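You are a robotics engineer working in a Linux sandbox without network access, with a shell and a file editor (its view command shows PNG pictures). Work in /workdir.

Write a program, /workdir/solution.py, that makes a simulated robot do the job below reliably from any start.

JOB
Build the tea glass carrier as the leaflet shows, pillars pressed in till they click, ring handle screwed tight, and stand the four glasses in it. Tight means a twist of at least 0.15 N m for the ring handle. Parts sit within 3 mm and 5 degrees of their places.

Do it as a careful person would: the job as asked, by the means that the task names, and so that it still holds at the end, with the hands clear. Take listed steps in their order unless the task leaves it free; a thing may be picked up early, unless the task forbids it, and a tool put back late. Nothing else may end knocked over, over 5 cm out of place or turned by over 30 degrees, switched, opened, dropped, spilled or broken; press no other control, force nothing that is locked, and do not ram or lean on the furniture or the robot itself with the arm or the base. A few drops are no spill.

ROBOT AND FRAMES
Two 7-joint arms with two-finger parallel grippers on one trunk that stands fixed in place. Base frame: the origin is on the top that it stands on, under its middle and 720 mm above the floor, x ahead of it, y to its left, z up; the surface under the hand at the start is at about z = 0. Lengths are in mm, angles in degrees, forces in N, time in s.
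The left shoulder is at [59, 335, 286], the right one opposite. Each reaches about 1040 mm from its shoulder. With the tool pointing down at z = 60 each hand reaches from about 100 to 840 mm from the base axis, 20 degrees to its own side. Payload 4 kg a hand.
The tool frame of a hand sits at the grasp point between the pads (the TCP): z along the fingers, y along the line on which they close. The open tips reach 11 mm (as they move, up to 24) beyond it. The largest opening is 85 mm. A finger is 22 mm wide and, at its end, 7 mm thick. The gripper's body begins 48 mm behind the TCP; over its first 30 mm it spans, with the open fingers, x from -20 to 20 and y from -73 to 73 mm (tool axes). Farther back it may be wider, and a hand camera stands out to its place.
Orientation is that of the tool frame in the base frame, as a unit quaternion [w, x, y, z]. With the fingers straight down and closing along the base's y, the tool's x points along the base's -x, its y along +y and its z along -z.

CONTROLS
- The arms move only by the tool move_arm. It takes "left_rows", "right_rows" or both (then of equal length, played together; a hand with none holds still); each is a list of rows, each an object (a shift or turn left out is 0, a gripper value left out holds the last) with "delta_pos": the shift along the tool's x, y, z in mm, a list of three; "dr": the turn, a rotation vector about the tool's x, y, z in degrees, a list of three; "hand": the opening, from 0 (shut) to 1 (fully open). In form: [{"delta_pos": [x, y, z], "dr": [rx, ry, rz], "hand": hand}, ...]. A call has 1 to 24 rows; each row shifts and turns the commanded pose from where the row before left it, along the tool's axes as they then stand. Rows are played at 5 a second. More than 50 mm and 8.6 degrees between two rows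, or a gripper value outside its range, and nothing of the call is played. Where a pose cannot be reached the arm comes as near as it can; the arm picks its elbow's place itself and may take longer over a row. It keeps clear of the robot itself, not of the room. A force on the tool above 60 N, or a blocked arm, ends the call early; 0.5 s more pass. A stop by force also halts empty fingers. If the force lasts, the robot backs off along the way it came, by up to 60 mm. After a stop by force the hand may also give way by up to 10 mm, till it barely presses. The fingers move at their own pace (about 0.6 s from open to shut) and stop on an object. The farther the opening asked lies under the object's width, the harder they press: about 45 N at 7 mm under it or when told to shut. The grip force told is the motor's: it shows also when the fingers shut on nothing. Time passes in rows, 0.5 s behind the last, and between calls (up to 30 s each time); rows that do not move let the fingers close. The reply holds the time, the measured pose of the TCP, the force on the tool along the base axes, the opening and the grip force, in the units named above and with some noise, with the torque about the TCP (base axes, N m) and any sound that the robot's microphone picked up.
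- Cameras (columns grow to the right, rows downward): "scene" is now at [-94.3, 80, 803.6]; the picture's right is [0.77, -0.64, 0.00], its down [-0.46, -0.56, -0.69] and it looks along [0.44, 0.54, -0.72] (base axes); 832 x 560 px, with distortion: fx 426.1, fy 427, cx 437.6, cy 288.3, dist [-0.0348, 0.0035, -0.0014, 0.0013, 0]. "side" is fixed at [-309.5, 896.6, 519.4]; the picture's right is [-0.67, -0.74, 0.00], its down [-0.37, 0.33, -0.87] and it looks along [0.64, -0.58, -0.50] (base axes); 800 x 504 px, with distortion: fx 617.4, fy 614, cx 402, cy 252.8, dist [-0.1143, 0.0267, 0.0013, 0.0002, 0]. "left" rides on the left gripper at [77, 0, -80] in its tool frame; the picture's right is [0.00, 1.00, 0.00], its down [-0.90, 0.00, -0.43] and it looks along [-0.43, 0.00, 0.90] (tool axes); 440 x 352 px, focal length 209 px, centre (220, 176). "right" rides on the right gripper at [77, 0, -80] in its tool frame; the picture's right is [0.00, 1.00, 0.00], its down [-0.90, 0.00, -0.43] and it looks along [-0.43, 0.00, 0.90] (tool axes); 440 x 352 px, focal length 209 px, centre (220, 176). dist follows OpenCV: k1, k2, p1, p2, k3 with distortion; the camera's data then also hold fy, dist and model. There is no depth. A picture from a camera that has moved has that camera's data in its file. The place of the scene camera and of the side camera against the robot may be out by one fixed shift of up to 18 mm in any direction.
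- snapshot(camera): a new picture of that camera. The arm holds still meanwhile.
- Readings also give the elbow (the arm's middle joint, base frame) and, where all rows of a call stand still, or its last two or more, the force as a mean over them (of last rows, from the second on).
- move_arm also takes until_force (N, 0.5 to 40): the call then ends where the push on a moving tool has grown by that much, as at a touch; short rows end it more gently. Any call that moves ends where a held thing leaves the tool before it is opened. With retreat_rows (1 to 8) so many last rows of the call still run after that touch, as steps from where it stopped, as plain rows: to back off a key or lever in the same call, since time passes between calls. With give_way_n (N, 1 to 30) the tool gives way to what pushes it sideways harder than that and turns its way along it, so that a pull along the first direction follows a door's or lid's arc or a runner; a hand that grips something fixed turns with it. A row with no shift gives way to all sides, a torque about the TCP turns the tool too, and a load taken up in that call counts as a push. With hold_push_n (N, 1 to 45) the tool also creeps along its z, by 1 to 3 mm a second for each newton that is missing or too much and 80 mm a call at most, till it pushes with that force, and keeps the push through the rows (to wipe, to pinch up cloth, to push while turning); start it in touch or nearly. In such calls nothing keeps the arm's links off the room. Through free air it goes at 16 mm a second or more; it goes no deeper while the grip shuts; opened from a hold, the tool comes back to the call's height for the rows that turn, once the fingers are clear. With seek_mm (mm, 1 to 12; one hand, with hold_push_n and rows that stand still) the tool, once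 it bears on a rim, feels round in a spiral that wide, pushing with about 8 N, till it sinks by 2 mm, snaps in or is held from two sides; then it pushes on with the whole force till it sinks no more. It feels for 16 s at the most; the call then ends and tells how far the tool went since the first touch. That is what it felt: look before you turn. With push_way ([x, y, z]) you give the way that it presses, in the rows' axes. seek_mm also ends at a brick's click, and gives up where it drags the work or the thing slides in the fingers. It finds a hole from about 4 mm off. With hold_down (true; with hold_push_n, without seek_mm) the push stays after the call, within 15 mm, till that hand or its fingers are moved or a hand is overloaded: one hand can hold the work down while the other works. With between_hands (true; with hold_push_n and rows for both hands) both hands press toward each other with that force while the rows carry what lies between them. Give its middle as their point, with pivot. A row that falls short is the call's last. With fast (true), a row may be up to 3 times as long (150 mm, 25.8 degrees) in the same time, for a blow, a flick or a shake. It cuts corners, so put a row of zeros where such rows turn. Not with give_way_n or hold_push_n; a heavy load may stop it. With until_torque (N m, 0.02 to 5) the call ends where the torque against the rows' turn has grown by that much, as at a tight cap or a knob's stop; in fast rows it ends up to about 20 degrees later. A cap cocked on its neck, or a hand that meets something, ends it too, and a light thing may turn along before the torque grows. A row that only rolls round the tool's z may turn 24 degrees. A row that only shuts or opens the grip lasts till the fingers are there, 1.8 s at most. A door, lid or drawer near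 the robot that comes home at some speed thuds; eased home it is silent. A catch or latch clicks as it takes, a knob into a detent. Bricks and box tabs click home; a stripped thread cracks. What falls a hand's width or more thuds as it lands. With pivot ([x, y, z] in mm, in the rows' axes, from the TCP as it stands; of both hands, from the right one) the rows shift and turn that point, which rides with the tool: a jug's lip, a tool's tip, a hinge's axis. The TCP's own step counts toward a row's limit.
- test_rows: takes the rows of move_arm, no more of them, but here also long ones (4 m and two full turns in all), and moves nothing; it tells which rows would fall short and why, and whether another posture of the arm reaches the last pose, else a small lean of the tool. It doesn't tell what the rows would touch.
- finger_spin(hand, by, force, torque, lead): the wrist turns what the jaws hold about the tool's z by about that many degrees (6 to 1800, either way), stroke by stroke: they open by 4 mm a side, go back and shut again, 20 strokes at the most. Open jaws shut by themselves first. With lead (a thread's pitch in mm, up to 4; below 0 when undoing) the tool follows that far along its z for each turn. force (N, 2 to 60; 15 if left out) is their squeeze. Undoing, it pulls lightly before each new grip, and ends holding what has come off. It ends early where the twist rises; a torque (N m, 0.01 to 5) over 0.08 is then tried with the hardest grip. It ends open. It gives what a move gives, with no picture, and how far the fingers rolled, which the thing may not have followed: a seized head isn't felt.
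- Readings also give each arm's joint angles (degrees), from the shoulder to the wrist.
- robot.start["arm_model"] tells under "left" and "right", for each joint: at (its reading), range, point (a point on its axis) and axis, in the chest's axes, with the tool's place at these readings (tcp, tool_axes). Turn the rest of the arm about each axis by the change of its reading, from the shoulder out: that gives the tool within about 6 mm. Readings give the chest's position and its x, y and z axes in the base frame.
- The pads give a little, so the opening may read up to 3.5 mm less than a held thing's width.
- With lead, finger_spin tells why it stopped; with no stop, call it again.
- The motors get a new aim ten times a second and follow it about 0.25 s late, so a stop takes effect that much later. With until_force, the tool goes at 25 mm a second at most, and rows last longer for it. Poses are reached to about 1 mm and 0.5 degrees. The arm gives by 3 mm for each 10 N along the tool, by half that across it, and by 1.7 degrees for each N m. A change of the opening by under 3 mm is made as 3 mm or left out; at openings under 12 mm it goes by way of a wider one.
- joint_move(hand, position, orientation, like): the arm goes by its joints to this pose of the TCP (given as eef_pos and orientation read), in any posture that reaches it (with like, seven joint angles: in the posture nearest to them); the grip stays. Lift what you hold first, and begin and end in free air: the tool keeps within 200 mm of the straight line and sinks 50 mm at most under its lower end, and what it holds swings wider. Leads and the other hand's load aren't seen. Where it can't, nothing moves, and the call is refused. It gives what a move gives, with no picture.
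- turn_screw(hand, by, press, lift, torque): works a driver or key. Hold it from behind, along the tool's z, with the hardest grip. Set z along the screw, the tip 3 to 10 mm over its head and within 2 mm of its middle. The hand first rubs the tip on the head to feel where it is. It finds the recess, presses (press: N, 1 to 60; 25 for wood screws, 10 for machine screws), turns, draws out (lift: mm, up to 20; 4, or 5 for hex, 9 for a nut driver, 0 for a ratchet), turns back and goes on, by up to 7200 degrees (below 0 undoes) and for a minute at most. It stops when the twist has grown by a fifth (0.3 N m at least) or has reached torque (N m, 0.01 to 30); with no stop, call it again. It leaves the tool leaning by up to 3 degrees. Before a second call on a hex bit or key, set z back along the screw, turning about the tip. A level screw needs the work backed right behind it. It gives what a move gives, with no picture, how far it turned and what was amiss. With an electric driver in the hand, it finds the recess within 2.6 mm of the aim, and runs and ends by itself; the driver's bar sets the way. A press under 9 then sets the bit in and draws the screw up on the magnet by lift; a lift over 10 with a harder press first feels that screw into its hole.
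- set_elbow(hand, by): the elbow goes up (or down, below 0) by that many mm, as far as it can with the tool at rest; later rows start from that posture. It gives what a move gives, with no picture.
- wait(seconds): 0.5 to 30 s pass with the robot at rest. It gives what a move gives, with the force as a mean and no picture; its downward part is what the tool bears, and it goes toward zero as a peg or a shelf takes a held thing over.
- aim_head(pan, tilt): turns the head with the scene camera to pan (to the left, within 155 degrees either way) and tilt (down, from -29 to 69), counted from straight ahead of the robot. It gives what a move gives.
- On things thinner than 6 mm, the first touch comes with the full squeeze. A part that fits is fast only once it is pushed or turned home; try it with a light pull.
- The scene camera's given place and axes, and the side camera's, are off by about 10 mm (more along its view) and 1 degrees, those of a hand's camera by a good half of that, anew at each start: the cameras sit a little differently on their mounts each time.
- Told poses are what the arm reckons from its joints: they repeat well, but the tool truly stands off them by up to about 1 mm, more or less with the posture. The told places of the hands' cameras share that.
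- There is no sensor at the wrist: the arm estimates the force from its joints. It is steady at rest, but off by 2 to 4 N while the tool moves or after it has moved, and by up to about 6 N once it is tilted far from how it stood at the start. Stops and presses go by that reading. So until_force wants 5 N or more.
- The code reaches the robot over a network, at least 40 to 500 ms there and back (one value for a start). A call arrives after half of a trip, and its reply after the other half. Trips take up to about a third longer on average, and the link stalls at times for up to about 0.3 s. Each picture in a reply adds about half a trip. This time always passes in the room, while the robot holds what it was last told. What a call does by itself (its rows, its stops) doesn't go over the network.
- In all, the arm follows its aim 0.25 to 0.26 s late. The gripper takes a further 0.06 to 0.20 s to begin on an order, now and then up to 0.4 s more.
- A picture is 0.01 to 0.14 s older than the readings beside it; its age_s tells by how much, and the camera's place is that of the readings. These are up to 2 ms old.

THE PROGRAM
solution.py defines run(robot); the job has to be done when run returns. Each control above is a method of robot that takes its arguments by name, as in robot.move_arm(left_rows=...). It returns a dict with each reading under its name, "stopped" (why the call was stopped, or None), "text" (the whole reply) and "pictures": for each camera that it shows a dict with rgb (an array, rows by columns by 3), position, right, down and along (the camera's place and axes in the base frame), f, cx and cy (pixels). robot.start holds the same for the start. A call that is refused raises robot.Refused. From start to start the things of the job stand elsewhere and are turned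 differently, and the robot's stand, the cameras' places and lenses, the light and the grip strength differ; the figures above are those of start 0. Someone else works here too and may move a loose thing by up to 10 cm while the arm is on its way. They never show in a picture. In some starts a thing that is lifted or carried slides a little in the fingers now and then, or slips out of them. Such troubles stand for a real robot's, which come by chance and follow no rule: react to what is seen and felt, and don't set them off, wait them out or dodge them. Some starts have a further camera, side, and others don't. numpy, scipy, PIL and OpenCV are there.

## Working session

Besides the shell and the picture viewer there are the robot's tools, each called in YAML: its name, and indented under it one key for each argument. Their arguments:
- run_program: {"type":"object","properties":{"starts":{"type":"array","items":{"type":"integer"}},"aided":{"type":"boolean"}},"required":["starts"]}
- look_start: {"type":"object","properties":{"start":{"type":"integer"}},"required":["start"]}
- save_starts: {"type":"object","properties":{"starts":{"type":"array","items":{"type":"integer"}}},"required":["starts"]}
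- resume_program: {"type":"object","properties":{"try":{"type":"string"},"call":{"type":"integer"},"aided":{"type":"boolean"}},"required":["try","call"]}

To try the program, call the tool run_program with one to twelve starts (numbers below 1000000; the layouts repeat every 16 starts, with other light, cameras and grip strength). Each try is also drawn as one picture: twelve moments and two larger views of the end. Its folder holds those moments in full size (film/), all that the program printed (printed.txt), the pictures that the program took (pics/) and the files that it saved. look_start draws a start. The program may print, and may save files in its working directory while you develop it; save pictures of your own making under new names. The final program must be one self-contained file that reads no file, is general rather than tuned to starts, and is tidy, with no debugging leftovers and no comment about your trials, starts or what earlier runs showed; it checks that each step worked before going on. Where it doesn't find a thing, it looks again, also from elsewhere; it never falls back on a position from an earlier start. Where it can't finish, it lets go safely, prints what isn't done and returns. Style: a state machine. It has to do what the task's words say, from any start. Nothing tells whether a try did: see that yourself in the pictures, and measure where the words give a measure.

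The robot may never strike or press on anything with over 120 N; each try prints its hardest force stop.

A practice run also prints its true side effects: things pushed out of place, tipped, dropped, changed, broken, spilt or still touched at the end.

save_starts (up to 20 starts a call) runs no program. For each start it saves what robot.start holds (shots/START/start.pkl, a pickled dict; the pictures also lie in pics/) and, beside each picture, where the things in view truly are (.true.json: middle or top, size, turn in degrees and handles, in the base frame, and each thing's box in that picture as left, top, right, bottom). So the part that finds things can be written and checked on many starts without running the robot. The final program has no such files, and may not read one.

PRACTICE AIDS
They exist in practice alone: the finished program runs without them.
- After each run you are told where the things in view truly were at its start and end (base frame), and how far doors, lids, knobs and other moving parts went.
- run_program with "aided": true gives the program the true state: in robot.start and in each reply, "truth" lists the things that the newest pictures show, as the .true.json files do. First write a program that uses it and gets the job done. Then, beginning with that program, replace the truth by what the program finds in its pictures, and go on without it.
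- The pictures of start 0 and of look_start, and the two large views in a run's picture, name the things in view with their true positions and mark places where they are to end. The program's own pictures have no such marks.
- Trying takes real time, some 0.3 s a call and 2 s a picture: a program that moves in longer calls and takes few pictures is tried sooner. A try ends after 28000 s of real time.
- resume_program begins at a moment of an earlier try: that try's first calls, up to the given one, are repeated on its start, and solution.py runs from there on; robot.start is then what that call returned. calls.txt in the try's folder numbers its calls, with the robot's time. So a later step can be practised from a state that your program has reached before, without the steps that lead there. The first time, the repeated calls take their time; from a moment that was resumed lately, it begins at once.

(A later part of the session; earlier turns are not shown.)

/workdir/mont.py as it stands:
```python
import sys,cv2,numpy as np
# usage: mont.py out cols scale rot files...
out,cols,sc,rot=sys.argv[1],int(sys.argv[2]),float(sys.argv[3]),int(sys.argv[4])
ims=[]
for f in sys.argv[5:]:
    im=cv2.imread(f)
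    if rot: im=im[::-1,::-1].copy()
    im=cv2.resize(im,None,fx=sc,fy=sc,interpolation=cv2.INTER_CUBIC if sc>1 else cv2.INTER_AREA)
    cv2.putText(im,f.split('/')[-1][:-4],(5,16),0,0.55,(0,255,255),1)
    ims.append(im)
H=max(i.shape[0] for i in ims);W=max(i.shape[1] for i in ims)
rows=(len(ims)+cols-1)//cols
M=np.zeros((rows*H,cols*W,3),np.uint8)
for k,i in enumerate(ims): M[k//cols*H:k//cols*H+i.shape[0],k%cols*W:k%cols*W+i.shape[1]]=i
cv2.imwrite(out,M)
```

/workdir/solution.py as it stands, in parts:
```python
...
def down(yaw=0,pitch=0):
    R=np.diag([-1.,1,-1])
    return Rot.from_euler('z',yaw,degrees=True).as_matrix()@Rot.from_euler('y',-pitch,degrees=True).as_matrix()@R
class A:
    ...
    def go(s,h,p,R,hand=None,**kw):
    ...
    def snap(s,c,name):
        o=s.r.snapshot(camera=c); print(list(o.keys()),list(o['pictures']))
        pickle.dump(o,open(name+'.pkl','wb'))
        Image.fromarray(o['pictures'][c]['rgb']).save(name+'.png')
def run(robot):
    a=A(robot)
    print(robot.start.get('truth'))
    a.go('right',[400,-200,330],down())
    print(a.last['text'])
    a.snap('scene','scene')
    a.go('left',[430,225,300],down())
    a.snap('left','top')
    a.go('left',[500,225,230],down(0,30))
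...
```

View /workdir/v/a.png

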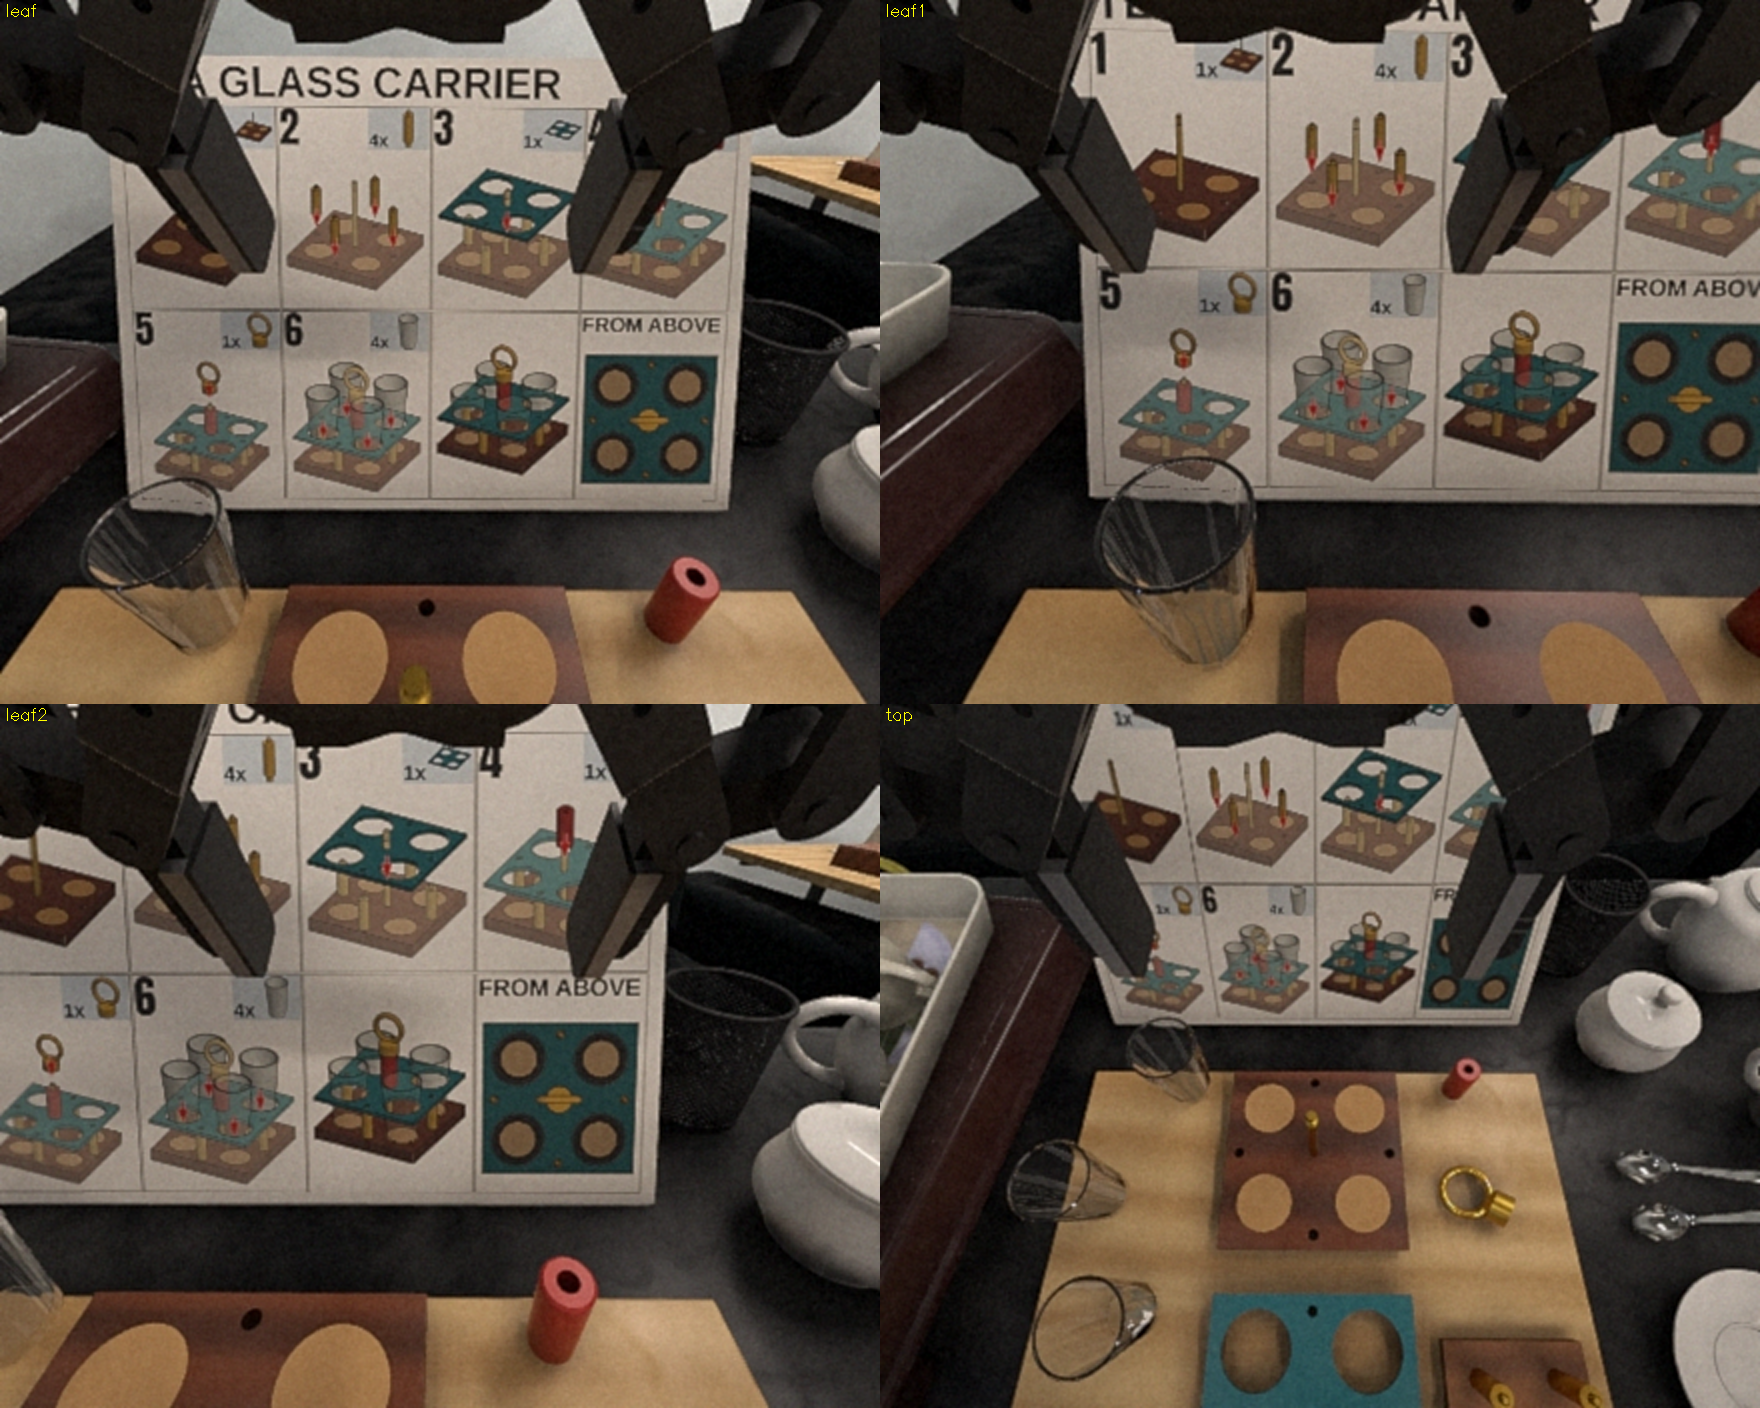

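View /workdir/v/b.png

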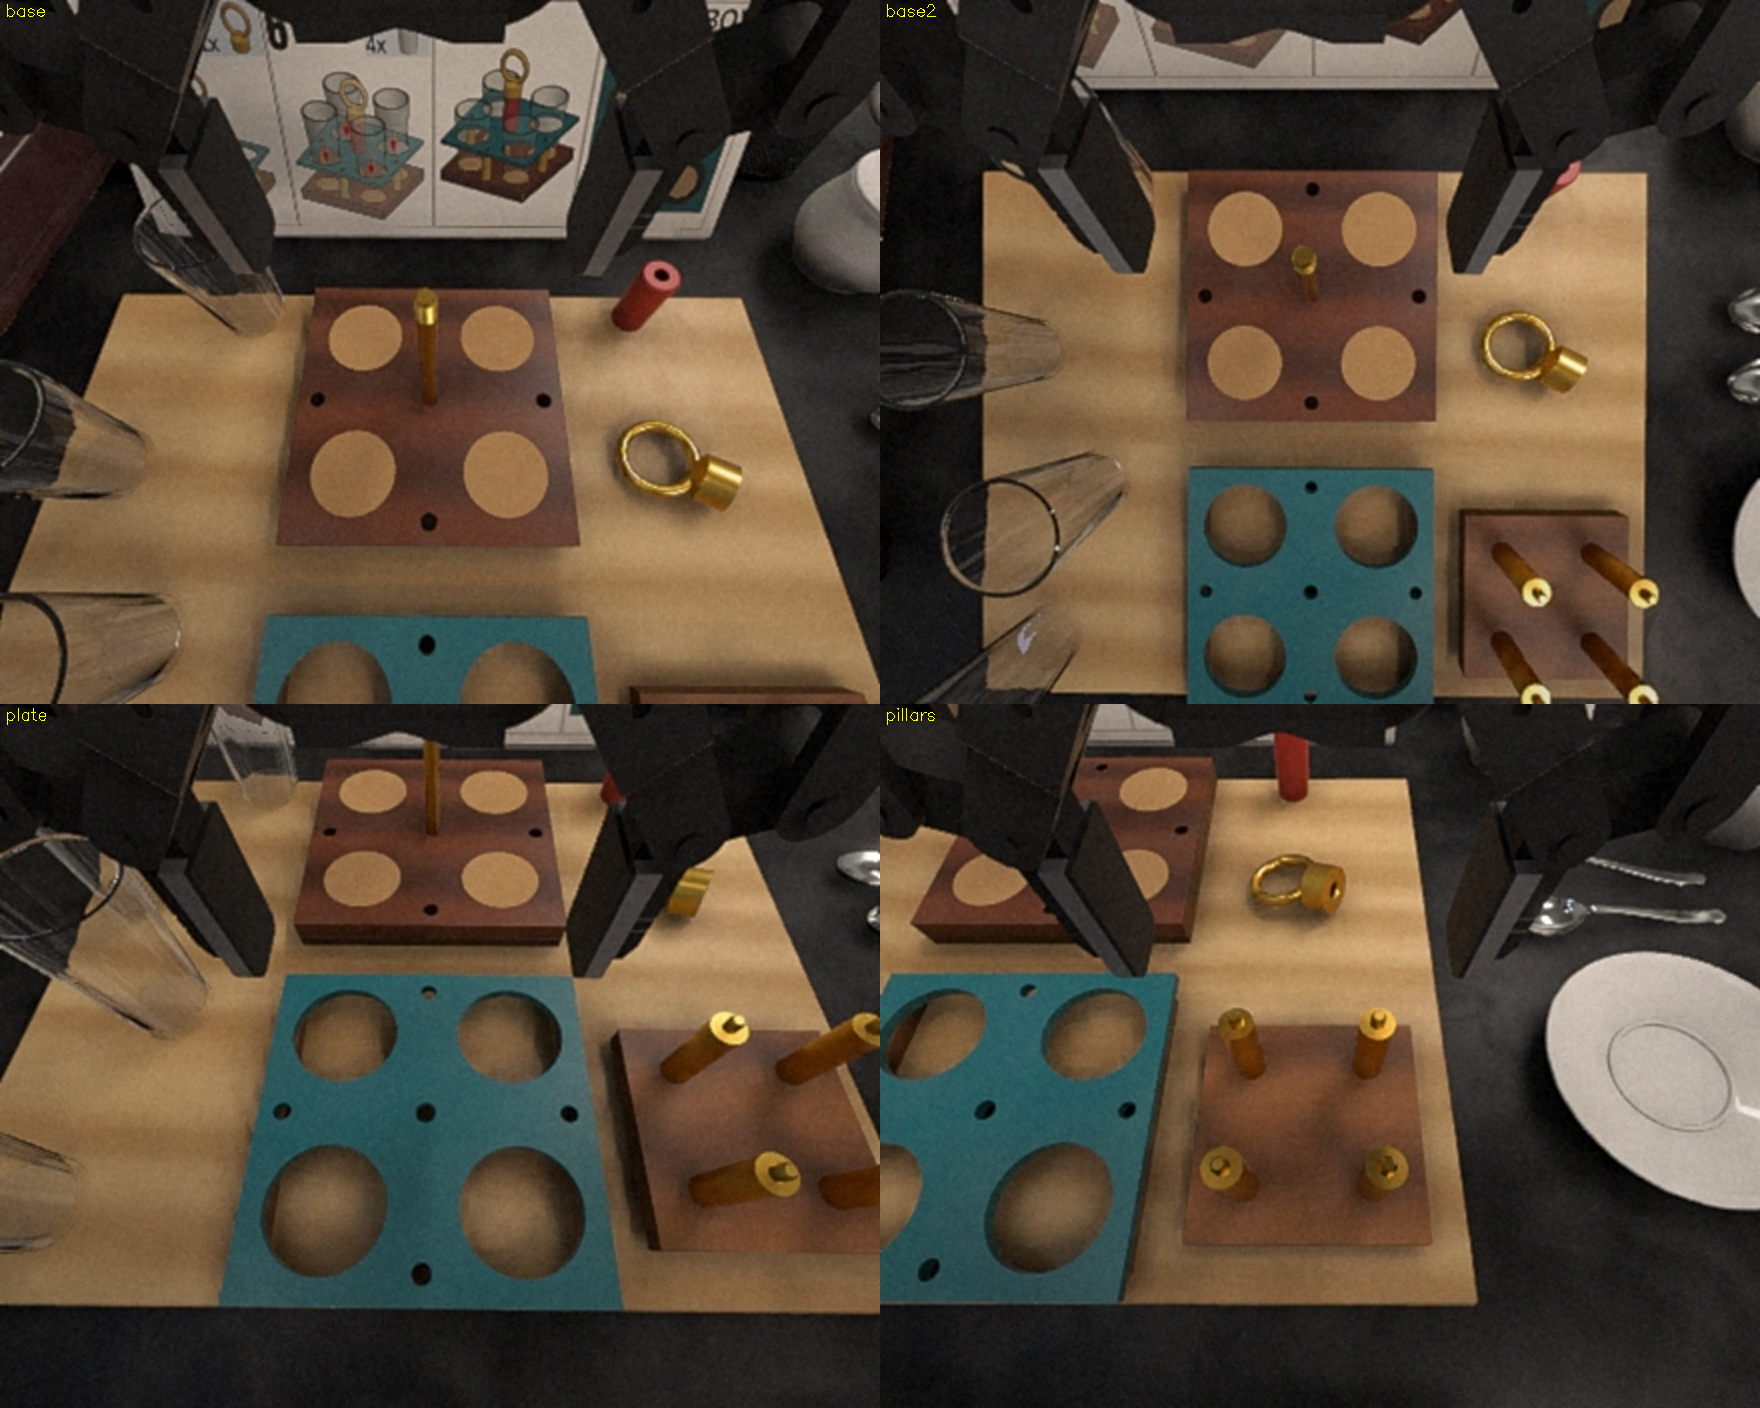

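View /workdir/v/c.png

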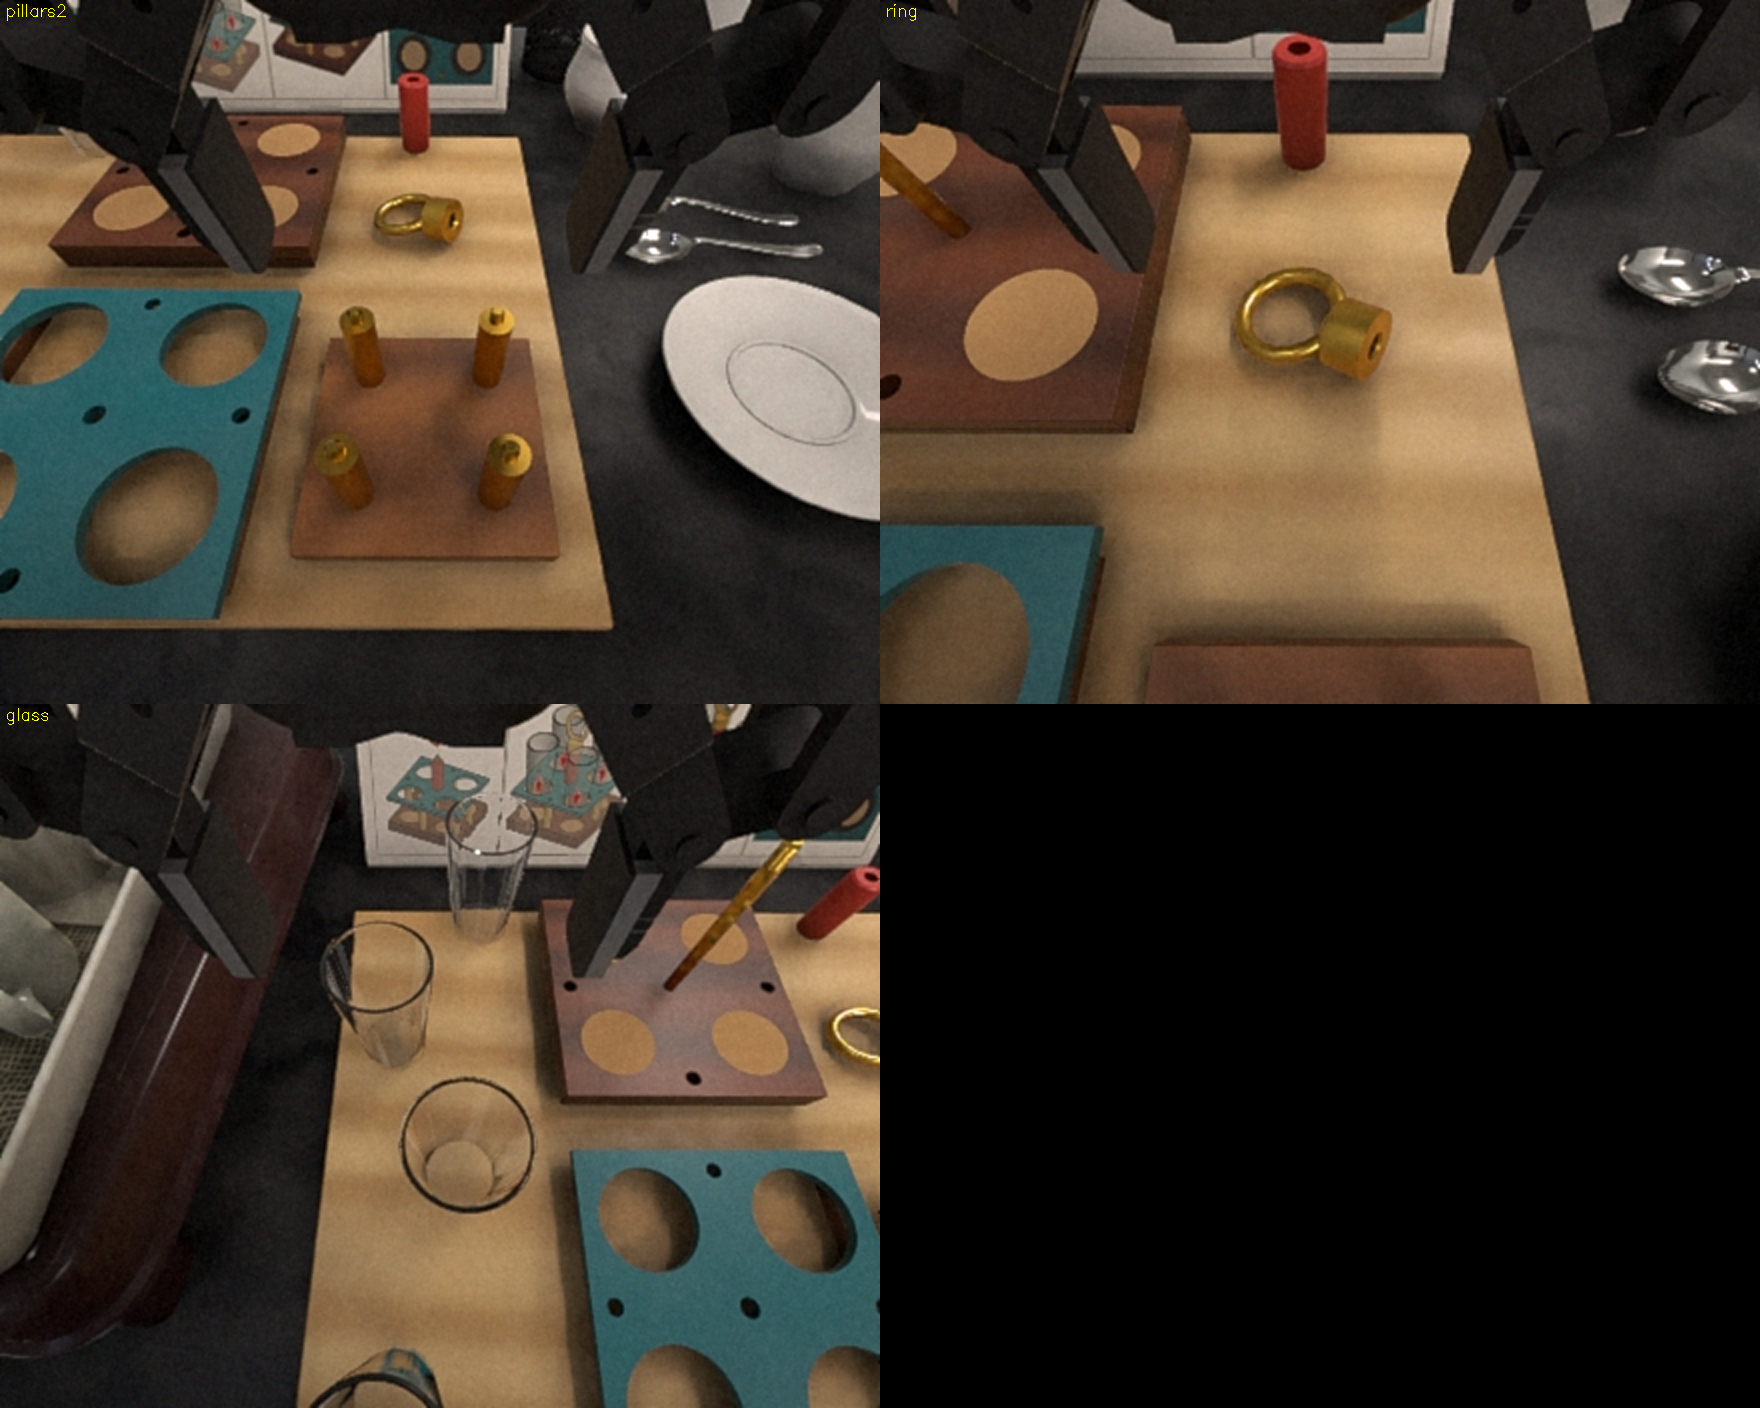

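```bash
cd /workdir; python3 -c "
import pickle,numpy as np
from scipy.spatial.transform import Rotation as Rot
np.set_printoptions(precision=3,suppress=True)
for s in range(16):
    d=pickle.load(open(f'shots/{s}/start.pkl','rb'))
    o=[]
    for h in ['left','right']:
        p=d['pictures'][h];q=d[h+'_orientation'];R=Rot.from_quat([q[1],q[2],q[3],q[0]]).as_matrix()
        o+=[R.T@(p['position']-d[h+'_eef_pos']),R.T@p['along'],p['f'],p['cx'],p['cy'],p.get('dist'),p['rgb'].shape]
    p=d['pictures']['scene']
    print(s,*o[:7],'|',p['position'],p['f'],p['rgb'].shape,d['left_joint angles'])
"; pip list 2>/dev/null; free -g
```

```text
0 [ 77.5     0.045 -80.3  ] [-0.431  0.     0.902] 209.3 220.0 176.0 None (352, 440, 3) | [-94.3  80.  803.6] 426.1 (560, 832, 3) [-12.2, 4.7, 23.5, 95.1, -1.9, 80.7, -144.0]
1 [ 76.4  -0.1 -80.5] [-0.431 -0.001  0.902] 209.3 220.0 176.0 None (352, 440, 3) | [-68.2  34.3 796.2] 390.3 (560, 832, 3) [-27.5, 22.7, 16.1, 80.8, -6.3, 77.3, -136.2]
2 [ 77.     -0.254 -80.3  ] [-0.43   0.001  0.903] 209.3 220.0 176.0 None (352, 440, 3) | [-79.9  25.8 781.6] 438.0 (560, 832, 3) [-12.9, 9.0, 25.6, 93.6, -3.9, 78.3, -140.9]
3 [ 77.201   0.446 -80.   ] [-0.43   0.     0.903] 209.3 220.0 176.0 None (352, 440, 3) | [-75.3  19.8 784.2] 450.2 (560, 832, 3) [9.2, 29.4, 46.1, 83.7, -21.4, 75.9, -141.5]
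4 [ 77.301   0.345 -80.6  ] [-0.431  0.001  0.902] 209.3 220.0 176.0 None (352, 440, 3) | [-101.    57.2  779.8] 370.3 (560, 832, 3) [-23.0, 22.2, 20.2, 88.7, -8.0, 70.5, -135.4]
5 [ 76.8   0.7 -80.4] [-0.43   0.001  0.903] 209.3 220.0 176.0 None (352, 440, 3) | [-69.6  34.7 794.7] 363.0 (560, 832, 3) [-16.7, 22.7, 25.9, 86.1, -10.1, 73.5, -136.3]
6 [ 77.5  -0.1 -80. ] [-0.431 -0.001  0.902] 209.3 220.0 176.0 None (352, 440, 3) | [-79.3  32.3 784.1] 413.7 (560, 832, 3) [6.2, 7.9, 27.4, 91.1, -3.6, 81.9, -158.5]
7 [ 76.339  -0.053 -80.553] [-0.43  -0.     0.903] 209.3 220.0 176.0 None (352, 440, 3) | [-91.3  49.1 781.8] 471.8 (560, 832, 3) [24.2, 15.2, 55.7, 89.2, -12.6, 82.2, -147.7]
8 [ 76.74    0.407 -80.453] [-0.431  0.     0.902] 209.3 220.0 176.0 None (352, 440, 3) | [-78.6  28.2 783.4] 363.5 (560, 832, 3) [-0.2, 12.2, 31.1, 90.2, -6.4, 79.2, -148.0]
9 [ 77.4   0.3 -80.2] [-0.431  0.001  0.903] 209.3 220.0 176.0 None (352, 440, 3) | [-80.9  36.3 784.3] 384.5 (560, 832, 3) [3.3, 26.2, 42.1, 85.4, -17.8, 75.2, -139.5]
10 [ 76.6    -0.047 -80.3  ] [-0.431 -0.001  0.902] 209.3 220.0 176.0 None (352, 440, 3) | [-89.   48.9 783.4] 441.1 (560, 832, 3) [-0.3, 20.1, 36.9, 87.3, -12.3, 76.7, -141.7]
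11 [ 76.9    -0.208 -80.3  ] [-0.429 -0.001  0.903] 209.3 220.0 176.0 None (352, 440, 3) | [-79.2  23.9 781.6] 373.8 (560, 832, 3) [26.3, 19.6, 59.3, 101.1, -18.0, 69.6, -141.9]
12 [ 77.3  -0.4 -80.4] [-0.431 -0.001  0.902] 209.3 220.0 176.0 None (352, 440, 3) | [-83.2  40.1 783.9] 422.0 (560, 832, 3) [-5.0, 13.8, 35.5, 89.2, -8.2, 79.6, -138.7]
13 [ 76.5   0.  -80.4] [-0.43   0.001  0.903] 209.3 220.0 176.0 None (352, 440, 3) | [-81.5  21.5 779.2] 382.7 (560, 832, 3) [26.4, 13.7, 64.1, 89.4, -12.3, 84.6, -141.8]
14 [ 77.6   0.3 -80.5] [-0.43  -0.001  0.903] 209.3 220.0 176.0 None (352, 440, 3) | [-99.7  49.9 776.5] 469.6 (560, 832, 3) [-20.1, -0.2, 5.8, 97.3, 0.0, 82.9, -154.1]
15 [ 76.7   0.  -80.4] [-0.43  -0.001  0.903] 209.3 220.0 176.0 None (352, 440, 3) | [-90.8  30.4 774.4] 422.5 (560, 832, 3) [-12.9, 15.1, 28.9, 80.2, -7.3, 86.5, -138.6]
               total        used        free      shared  buff/cache   available
Mem:               3           0           3           0           0           3
Swap:              0           0           0
```

save_starts:
  starts: [16,17,19,26,31,100,1003,5000,77777,123456]

```text
shots/16: start.pkl, pics/000_scene.true.json, pics/000_right.true.json, pics/000_left.true.json, pics/000_side.true.json
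shots/17: start.pkl, pics/000_scene.true.json, pics/000_right.true.json, pics/000_left.true.json, pics/000_side.true.json
shots/19: start.pkl, pics/000_scene.true.json, pics/000_right.true.json, pics/000_left.true.json, pics/000_side.true.json
shots/26: start.pkl, pics/000_scene.true.json, pics/000_right.true.json, pics/000_left.true.json, pics/000_side.true.json
shots/31: start.pkl, pics/000_scene.true.json, pics/000_right.true.json, pics/000_left.true.json, pics/000_side.true.json
shots/100: start.pkl, pics/000_scene.true.json, pics/000_right.true.json, pics/000_left.true.json, pics/000_side.true.json
shots/1003: start.pkl, pics/000_scene.true.json, pics/000_right.true.json, pics/000_left.true.json, pics/000_side.true.json
shots/5000: start.pkl, pics/000_scene.true.json, pics/000_right.true.json, pics/000_left.true.json, pics/000_side.true.json
shots/77777: start.pkl, pics/000_scene.true.json, pics/000_right.true.json, pics/000_left.true.json, pics/000_side.true.json
shots/123456: start.pkl, pics/000_scene.true.json, pics/000_right.true.json, pics/000_left.true.json, pics/000_side.true.json
```

```bash
cd /workdir; python3 - <<'E'
import json,glob,pickle,numpy as np
from scipy.spatial.transform import Rotation as Rot
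np.set_printoptions(precision=3,suppress=True)
for s in [16, 17, 19, 26, 31, 100, 1003, 5000, 77777, 123456]:
    d=pickle.load(open(f'shots/{s}/start.pkl','rb'))
    p=d['pictures']['left'];q=d['left_orientation'];R=Rot.from_quat([q[1],q[2],q[3],q[0]]).as_matrix()
    print('==',s,s%16,list(d['pictures']),d['left_eef_pos'],d['right_eef_pos'],R.T@(p['position']-d['left_eef_pos']),p['f'],p.get('dist'),p['rgb'].shape)
    seen={}
    for f in glob.glob(f'shots/{s}/pics/*.true.json'):
        for t in json.load(open(f))['things']:
            seen[(t['name'],tuple(t['centre']))]=t
    print('   ',[(k[0][:7],*map(int,k[1]),seen[k]['tilt']) for k in sorted(seen) if k[0] in('tea glass','red sleeve','ring handle','teal hole plate')])
import scipy,cv2;print(np.__version__,scipy.__version__,cv2.__version__)
E
python3 mont.py v/a.png 4 1 1 $(for s in 0 1 2 3 4 5 6 7 10 11 14 15 16 19 26 31; do cp shots/$s/pics/000_left.png v/L$s.png; echo v/L$s.png; done)
```

```text
== 16 0 ['scene', 'right', 'left', 'side'] [435.3, 553.7, 288.4] [374.1, 41.8, 358.7] [ 77.039  -0.4   -80.554] 209.3 None (352, 440, 3)
    [('red sle', 504, 252, 34, 0), ('ring ha', 397, 287, 18, 103), ('tea gla', 107, 595, 23, 85), ('tea gla', 309, 605, 52, 0), ('tea gla', 384, 580, 52, 0), ('tea gla', 551, 562, 44, 42), ('teal ho', 249, 425, 22, 0)]
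== 17 1 ['scene', 'right', 'left', 'side'] [390.5, 490.0, 314.1] [374.9, 33.3, 254.4] [ 76.8    -0.007 -80.3  ] 209.3 None (352, 440, 3)
    [('red sle', 538, 137, 25, 0), ('ring ha', 514, 49, 13, 91), ('tea gla', 185, 398, 52, 0), ('tea gla', 299, 380, 52, 0), ('tea gla', 384, 380, 52, 0), ('tea gla', 469, 380, 52, 0), ('teal ho', 249, 225, 22, 0)]
== 19 3 ['scene', 'right', 'left', 'side'] [449.2, 517.4, 273.2] [376.1, -15.3, 284.3] [ 76.7   0.4 -80.1] 209.3 None (352, 440, 3)
    [('red sle', 537, 20, 11, 90), ('ring ha', 411, 0, 18, 103), ('tea gla', 206, 338, 52, 0), ('tea gla', 299, 330, 52, 0), ('tea gla', 429, 292, 52, 0), ('tea gla', 546, 319, 43, 44), ('teal ho', 249, 175, 22, 0)]
== 26 10 ['scene', 'right', 'left', 'side'] [396.1, 498.8, 348.8] [370.0, 69.6, 282.4] [ 77.4    -0.255 -80.6  ] 209.3 None (352, 440, 3)
    [('red sle', 500, 86, 34, 0), ('ring ha', 401, 61, 18, 103), ('tea gla', 125, 426, 23, 85), ('tea gla', 299, 380, 52, 0), ('tea gla', 403, 367, 52, 0), ('tea gla', 480, 350, 52, 0), ('teal ho', 249, 225, 22, 0)]
== 31 15 ['scene', 'right', 'left', 'side'] [413.8, 471.1, 360.3] [498.9, -335.4, 244.2] [ 76.639   0.561 -80.352] 209.3 None (352, 440, 3)
    [('red sle', 499, 113, 34, 0), ('ring ha', 484, 20, 13, 91), ('tea gla', 130, 406, 23, 85), ('tea gla', 299, 380, 52, 0), ('tea gla', 420, 386, 52, 0), ('tea gla', 506, 340, 52, 0), ('teal ho', 249, 225, 22, 0)]
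== 100 4 ['scene', 'right', 'left', 'side'] [424.8, 531.3, 352.0] [370.3, 67.1, 340.0] [ 76.539  -0.061 -80.553] 209.3 None (352, 440, 3)
    [('red sle', 373, 64, 34, 0), ('ring ha', 490, 56, 18, 103), ('tea gla', 193, 396, 52, 0), ('tea gla', 299, 380, 52, 0), ('tea gla', 401, 363, 52, 0), ('tea gla', 549, 370, 43, 44), ('teal ho', 249, 225, 22, 0)]
== 1003 11 ['scene', 'right', 'left', 'side'] [469.7, 588.1, 279.2] [376.2, 7.0, 263.8] [ 76.8  -0.6 -80.3] 209.3 None (352, 440, 3)
    [('red sle', 371, 57, 34, 0), ('ring ha', 454, -10, 18, 105), ('tea gla', 164, 330, 52, 0), ('tea gla', 249, 330, 52, 0), ('tea gla', 341, 356, 52, 0), ('tea gla', 500, 345, 43, 44), ('teal ho', 199, 175, 22, 0)]
== 5000 8 ['scene', 'right', 'left', 'side'] [460.6, 499.5, 356.6] [374.7, 32.0, 267.4] [ 76.6  -0.1 -80.3] 209.3 None (352, 440, 3)
    [('red sle', 472, 67, 34, 0), ('ring ha', 421, 104, 18, 103), ('tea gla', 210, 406, 52, 0), ('tea gla', 291, 364, 52, 0), ('tea gla', 382, 395, 52, 0), ('tea gla', 499, 361, 52, 0), ('teal ho', 249, 225, 22, 0)]
== 77777 1 ['scene', 'right', 'left', 'side'] [457.2, 478.5, 345.8] [374.4, 37.6, 267.0] [ 76.9  -0.5 -80.6] 209.3 None (352, 440, 3)
    [('red sle', 538, 137, 25, 0), ('ring ha', 514, 49, 13, 91), ('tea gla', 185, 398, 52, 0), ('tea gla', 299, 380, 52, 0), ('tea gla', 384, 380, 52, 0), ('tea gla', 469, 380, 52, 0), ('teal ho', 249, 225, 22, 0)]
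== 123456 0 ['scene', 'right', 'left', 'side'] [419.4, 624.6, 333.7] [374.8, 29.4, 280.1] [ 77.3   0.  -80.4] 209.3 None (352, 440, 3)
    [('red sle', 504, 252, 34, 0), ('ring ha', 397, 287, 18, 103), ('tea gla', 107, 595, 23, 85), ('tea gla', 309, 605, 52, 0), ('tea gla', 384, 580, 52, 0), ('tea gla', 551, 562, 44, 42), ('teal ho', 249, 425, 22, 0)]
2.3.5 1.16.1 4.12.0
```

View /workdir/v/a.png

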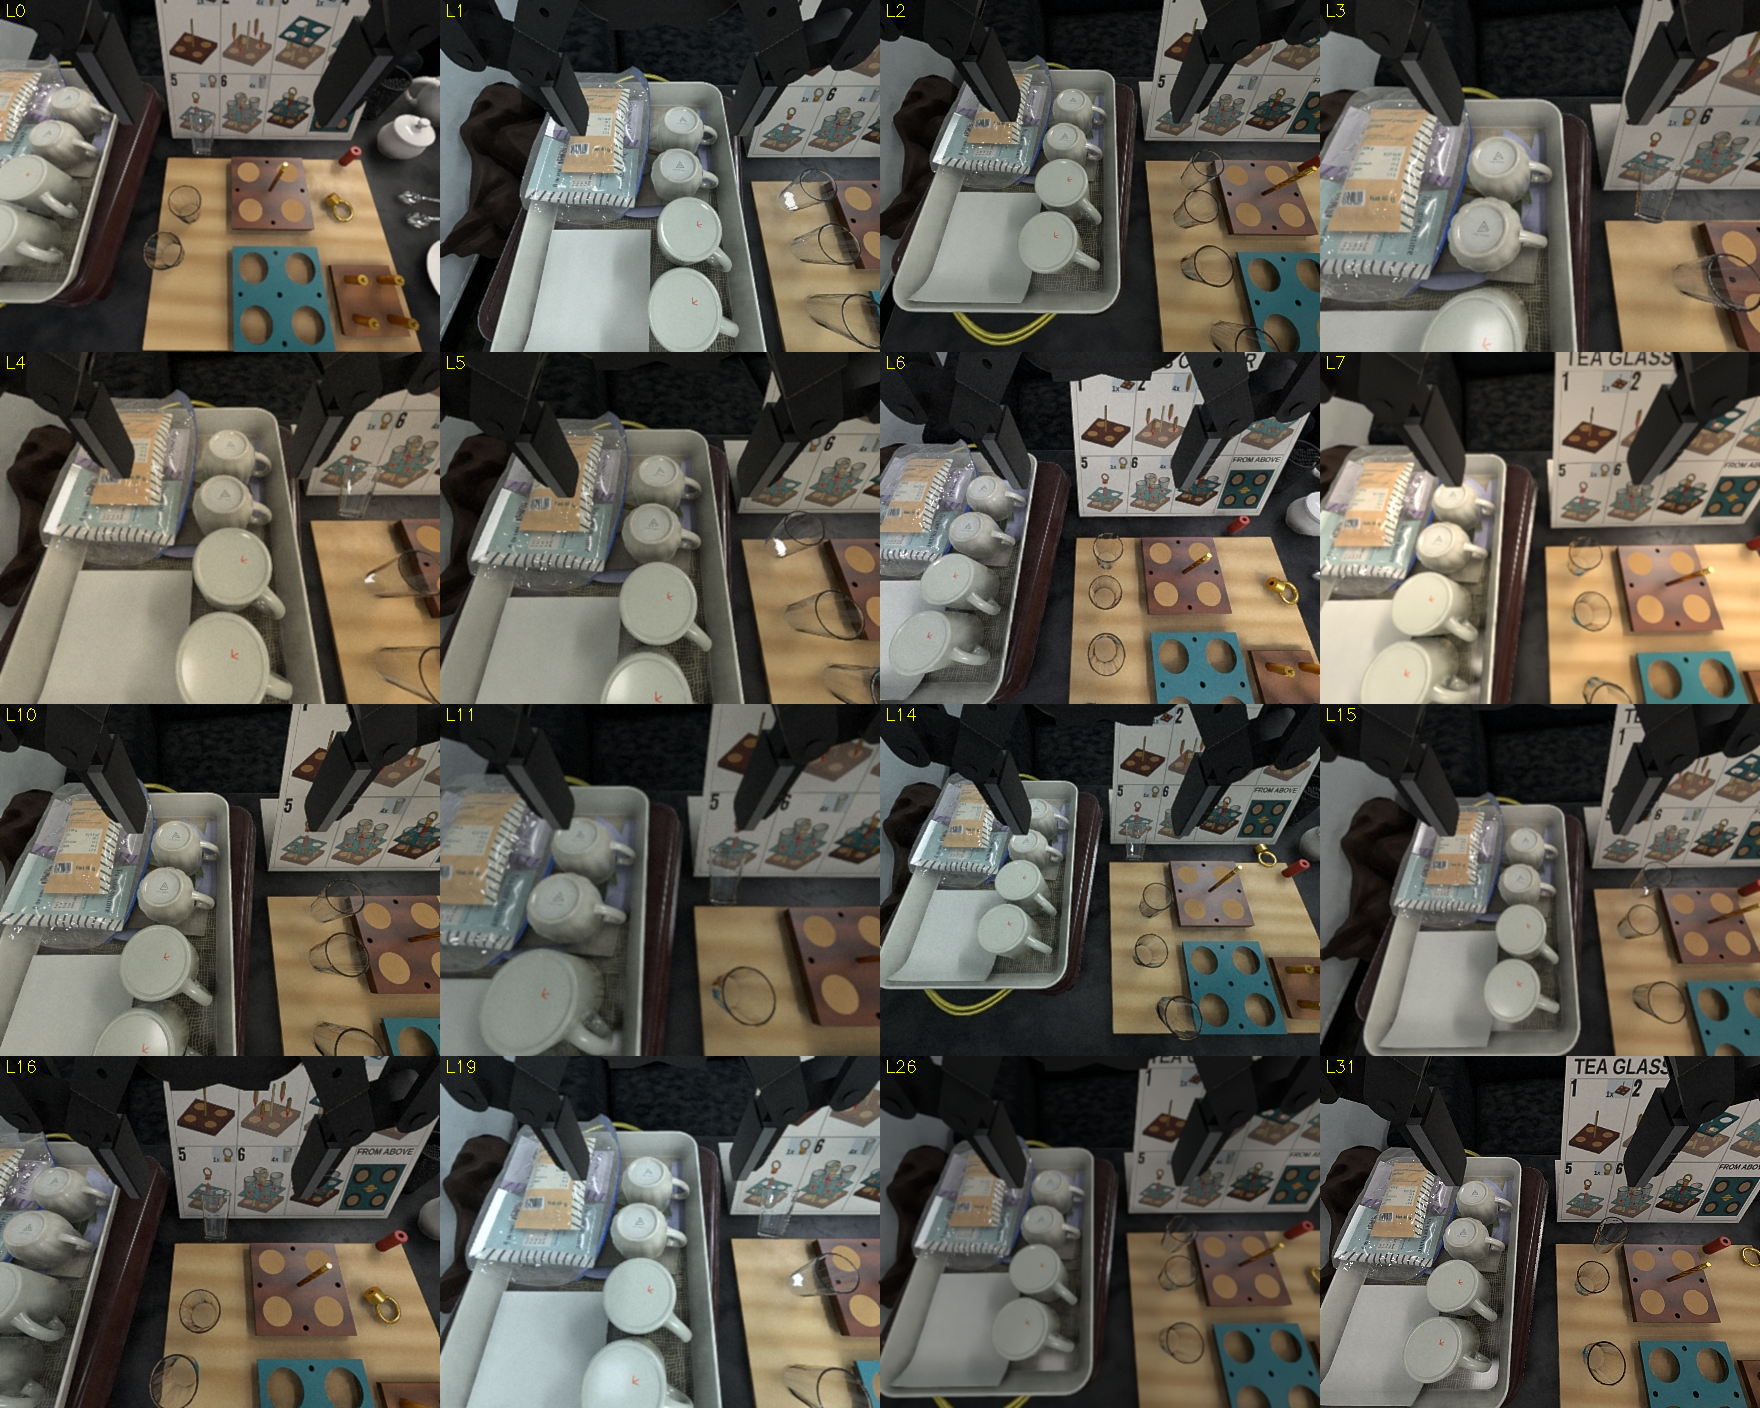

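```bash
cd /workdir; cp solution.py exp0.py; python3 - <<'E'
s=open('exp0.py').read()
s=s[:s.index('def run(robot)')]
s+='''
np.set_printoptions(precision=3,suppress=True,linewidth=200)
def rep(tag,o): print(tag,o['t'],o['left_eef_pos'],o['left_orientation'],o['left_wrist_force'],o['left_gripper_width'],o['stopped'])
def cam(r):
    p=r.snapshot(camera='left')['pictures']['left']
    Rc=np.c_[p['right'],p['down'],p['along']]
    a=np.radians(25.5);M=np.c_[[0,1,0],[-np.cos(a),0,-np.sin(a)],[-np.sin(a),0,np.cos(a)]]
    R=Rc@M.T
    print('   cam tool',p['position']-R@np.array([77,0,-80.4]),Rot.from_matrix(R@down().T).as_rotvec(degrees=True))
def run(robot):
    a=A(robot)
    a.go('right',[400,-200,330],down())
    print(list(a.last.keys()))
    a.go('left',[430,225,250],down()); rep('arrive',a.last); cam(robot)
    for i in range(3): rep('wait',robot.wait(seconds=0.5))
    cam(robot)
    for i in range(3): rep('zero',robot.move_arm(left_rows=[{}]))
    cam(robot)
    for d in [0.3,0.3,0.3,-0.3,-0.3,-0.3,10,-10,100/3,-100/3]:
        rep('step %g'%d,robot.move_arm(left_rows=[{'delta_pos':[d,0,0]}]))
    cam(robot)
    for i in range(2):
        rep('out',robot.move_arm(left_rows=[{'delta_pos':[0,40,0]}]*4))
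        rep('back',robot.move_arm(left_rows=[{'delta_pos':[0,-40,0]}]*4))
        cam(robot)
    o=robot.test_rows(left_rows=[{'delta_pos':[100,0,100]},{'delta_pos':[150,100,50]},{'dr':[0,0,90]},{'dr':[0,0,-180]}]); print(o)
    o=robot.test_rows(left_rows=[{'delta_pos':[100,0,100]}]); print(o)
    o=robot.test_rows(left_rows=[{'dr':[0,0,170]},{'dr':[0,0,170]}]); print(o)
    o=robot.test_rows(left_rows=[{'dr':[0,0,-170]},{'dr':[0,0,-170]}]); print(o)
    a.last=robot.move_arm(left_rows=[{'dr':[0,0,20]}]*2); print(a.last['text'])
    for h in [0.6,0.3,0.15,0.0,1.0]:
        a.last=robot.move_arm(left_rows=[{'hand':h}]); rep('hand',a.last); a.snap('left','h%d'%(h*100))
    a.go('left',[330,225,200],down(0))
    a.go('right',[330,0,230],Rot.from_euler('z',90,degrees=True).as_matrix()@down(0,75))
    a.snap('right','r1')
    a.go('left',[330,225,200],down(-90))
    a.snap('right','r2')
    a.go('left',[330,225,200],down(90))
    a.snap('right','r3')
'''
open('solution.py','w').write(s)
E
```

```text
(no output)
```

run_program:
  starts: [12]

```text
start 12: the program ran to its end; ended at 69 s after 50 calls; force stops 0; side effects: none; picture: runs/004_start12/film.png
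truly, at the start (base frame, mm): teal hole plate middle [249.0, 225.0, 22.0], turned -90.0 degrees; red sleeve middle [494.0, 94.0, 34.0], turned -4.0 degrees; tea glass middle [211.0, 393.0, 52.0], turned 101.0 degrees; tea glass middle [312.0, 362.0, 52.0], turned -84.0 degrees; tea glass middle [396.0, 403.0, 52.0], turned 17.0 degrees; tea glass middle [497.0, 344.0, 52.0], turned -170.0 degrees; brass pillar middle [217.0, 107.0, 41.0], turned -90.0 degrees; brass pillar middle [217.0, 52.0, 41.0], turned -90.0 degrees; brass pillar middle [272.0, 107.0, 41.0], turned -90.0 degrees; brass pillar middle [272.0, 52.0, 41.0], turned -90.0 degrees; ring handle middle [397.0, 91.0, 18.0], turned 149.0 degrees; mug middle [383.0, 575.0, 124.0], turned -128.0 degrees; mug middle [314.0, 582.0, 124.0], turned -114.0 degrees; tea cup middle [473.0, 581.0, 116.0], turned -97.0 degrees; tea cup middle [547.0, 573.0, 116.0], turned -92.0 degrees; serving tray middle [450.0, 650.0, 100.0], turned -90.0 degrees
truly, at the end (base frame, mm): teal hole plate middle [249.0, 225.0, 22.0], turned -90.0 degrees; red sleeve middle [494.0, 94.0, 34.0], turned -4.0 degrees; tea glass middle [211.0, 393.0, 52.0], turned 101.0 degrees; tea glass middle [312.0, 362.0, 52.0], turned -84.0 degrees; tea glass middle [396.0, 403.0, 52.0], turned 17.0 degrees; tea glass middle [497.0, 344.0, 52.0], turned -170.0 degrees; brass pillar middle [217.0, 107.0, 41.0], turned -90.0 degrees; brass pillar middle [217.0, 52.0, 41.0], turned -90.0 degrees; brass pillar middle [272.0, 107.0, 41.0], turned -90.0 degrees; brass pillar middle [272.0, 52.0, 41.0], turned -90.0 degrees; ring handle middle [397.0, 91.0, 18.0], turned 149.0 degrees; pale parts board middle [342.0, 225.0, 11.0], turned -90.0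 degrees; carrier base middle [429.0, 225.0, 73.0], turned -90.0 degrees; teaspoon middle [380.0, -110.0, 7.0], turned 93.0 degrees; saucer middle [275.0, -105.0, 9.0], turned -90.0 degrees; teaspoon middle [420.0, -110.0, 7.0], turned 86.0 degrees
ool turned by [-21.0, 21.0, 0.0] degrees about the base axes)', 'pictures': {}}
{'stopped': None, 'text': 'every row is in reach', 'every row is in reach': '', 'pictures': {}}
{'stopped': None, 'text': 'every row is in reach', 'every row is in reach': '', 'pictures': {}}
{'stopped': None, 'text': 'left hand would fall short: row 1, 2 (row 1: joint 6, 7 at its end (1 is at the shoulder); short by 1.0 mm and 117.0 degrees; another posture of the arm reaches the last pose)', 'left hand would fall short': 'row 1, 2 (row 1: joint 6, 7 at its end (1 is at the shoulder); short by 1.0 mm and 117.0 degrees; another posture of the arm reaches the last pose)', 'pictures': {}}
t: 38.8
left_eef_pos: [430.0, 224.6, 249.6]
left_orientation: [0.0, 0.341, 0.94, 0.002]
left_wrist_force: [-1.0, -1.4, 0.3]
left_moment: [0.13, -0.04, 0.03]
left_gripper_width: 85.2
left_grip_force: 0.0
left_joint angles: [53.9, 17.1, 49.4, 102.9, -13.9, 66.3, -140.3]
left_elbow: [142.0, 231.0, 687.1]
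right_eef_pos: [400.0, -199.9, 329.7]
right_orientation: [0.0, 0.0, 1.0, 0.0]
right_wrist_force: [0.1, 0.0, -0.5]
right_moment: [0.08, 0.23, 0.0]
right_gripper_width: 85.2
right_grip_force: 0.1
right_joint angles: [21.8, 7.6, 1.2, 94.0, -0.2, 78.3, 159.4]
right_elbow: [114.0, -314.0, 703.0]
left joints allow a turn about the tool's z of: [340.0, -90.0]
chest position: [0.0, -0.1, 285.7]
chest axes: [[1.0, 0.0, 0.0], [0.0, 1.0, 0.0], [0.0, 0.0, 1.0]]
head pan, tilt: [27.6, 57.8]
hand 40.3 [430.0, 224.7, 249.6] [0.0, 0.341, 0.94, 0.002] [-1.1, -1.4, 0.3] 51.2 None
['stopped', 'text', 'taken', 'pictures'] ['left']
hand 42.3 [430.0, 224.7, 249.6] [0.0, 0.341, 0.94, 0.002] [-1.0, -1.4, 0.3] 25.2 None
['stopped', 'text', 'taken', 'pictures'] ['left']
hand 44.2 [430.0, 224.7, 249.6] [0.0, 0.341, 0.94, 0.002] [-1.0, -1.4, 0.4] 12.4 None
['stopped', 'text', 'taken', 'pictures'] ['left']
hand 46.1 [430.0, 224.7, 249.6] [0.0, 0.341, 0.94, 0.002] [-0.9, -1.4, 0.4] 0.0 None
['stopped', 'text', 'taken', 'pictures'] ['left']
hand 48.4 [430.0, 224.7, 249.6] [0.0, 0.341, 0.94, 0.002] [-0.9, -1.4, 0.3] 84.8 None
['stopped', 'text', 'taken', 'pictures'] ['left']
left [330. 225. 200.] [329.6, 224.9, 200.0] None []
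right [330.   0. 230.] [329.5, -0.1, 230.4] None []
['stopped', 'text', 'taken', 'pictures'] ['right']
left [330. 225. 200.] [329.3, 224.6, 200.4] None []
['stopped', 'text', 'taken', 'pictures'] ['right']
left [330. 225. 200.] [329.4, 226.0, 200.1] None []
['stopped', 'text', 'taken', 'pictures'] ['right']
```

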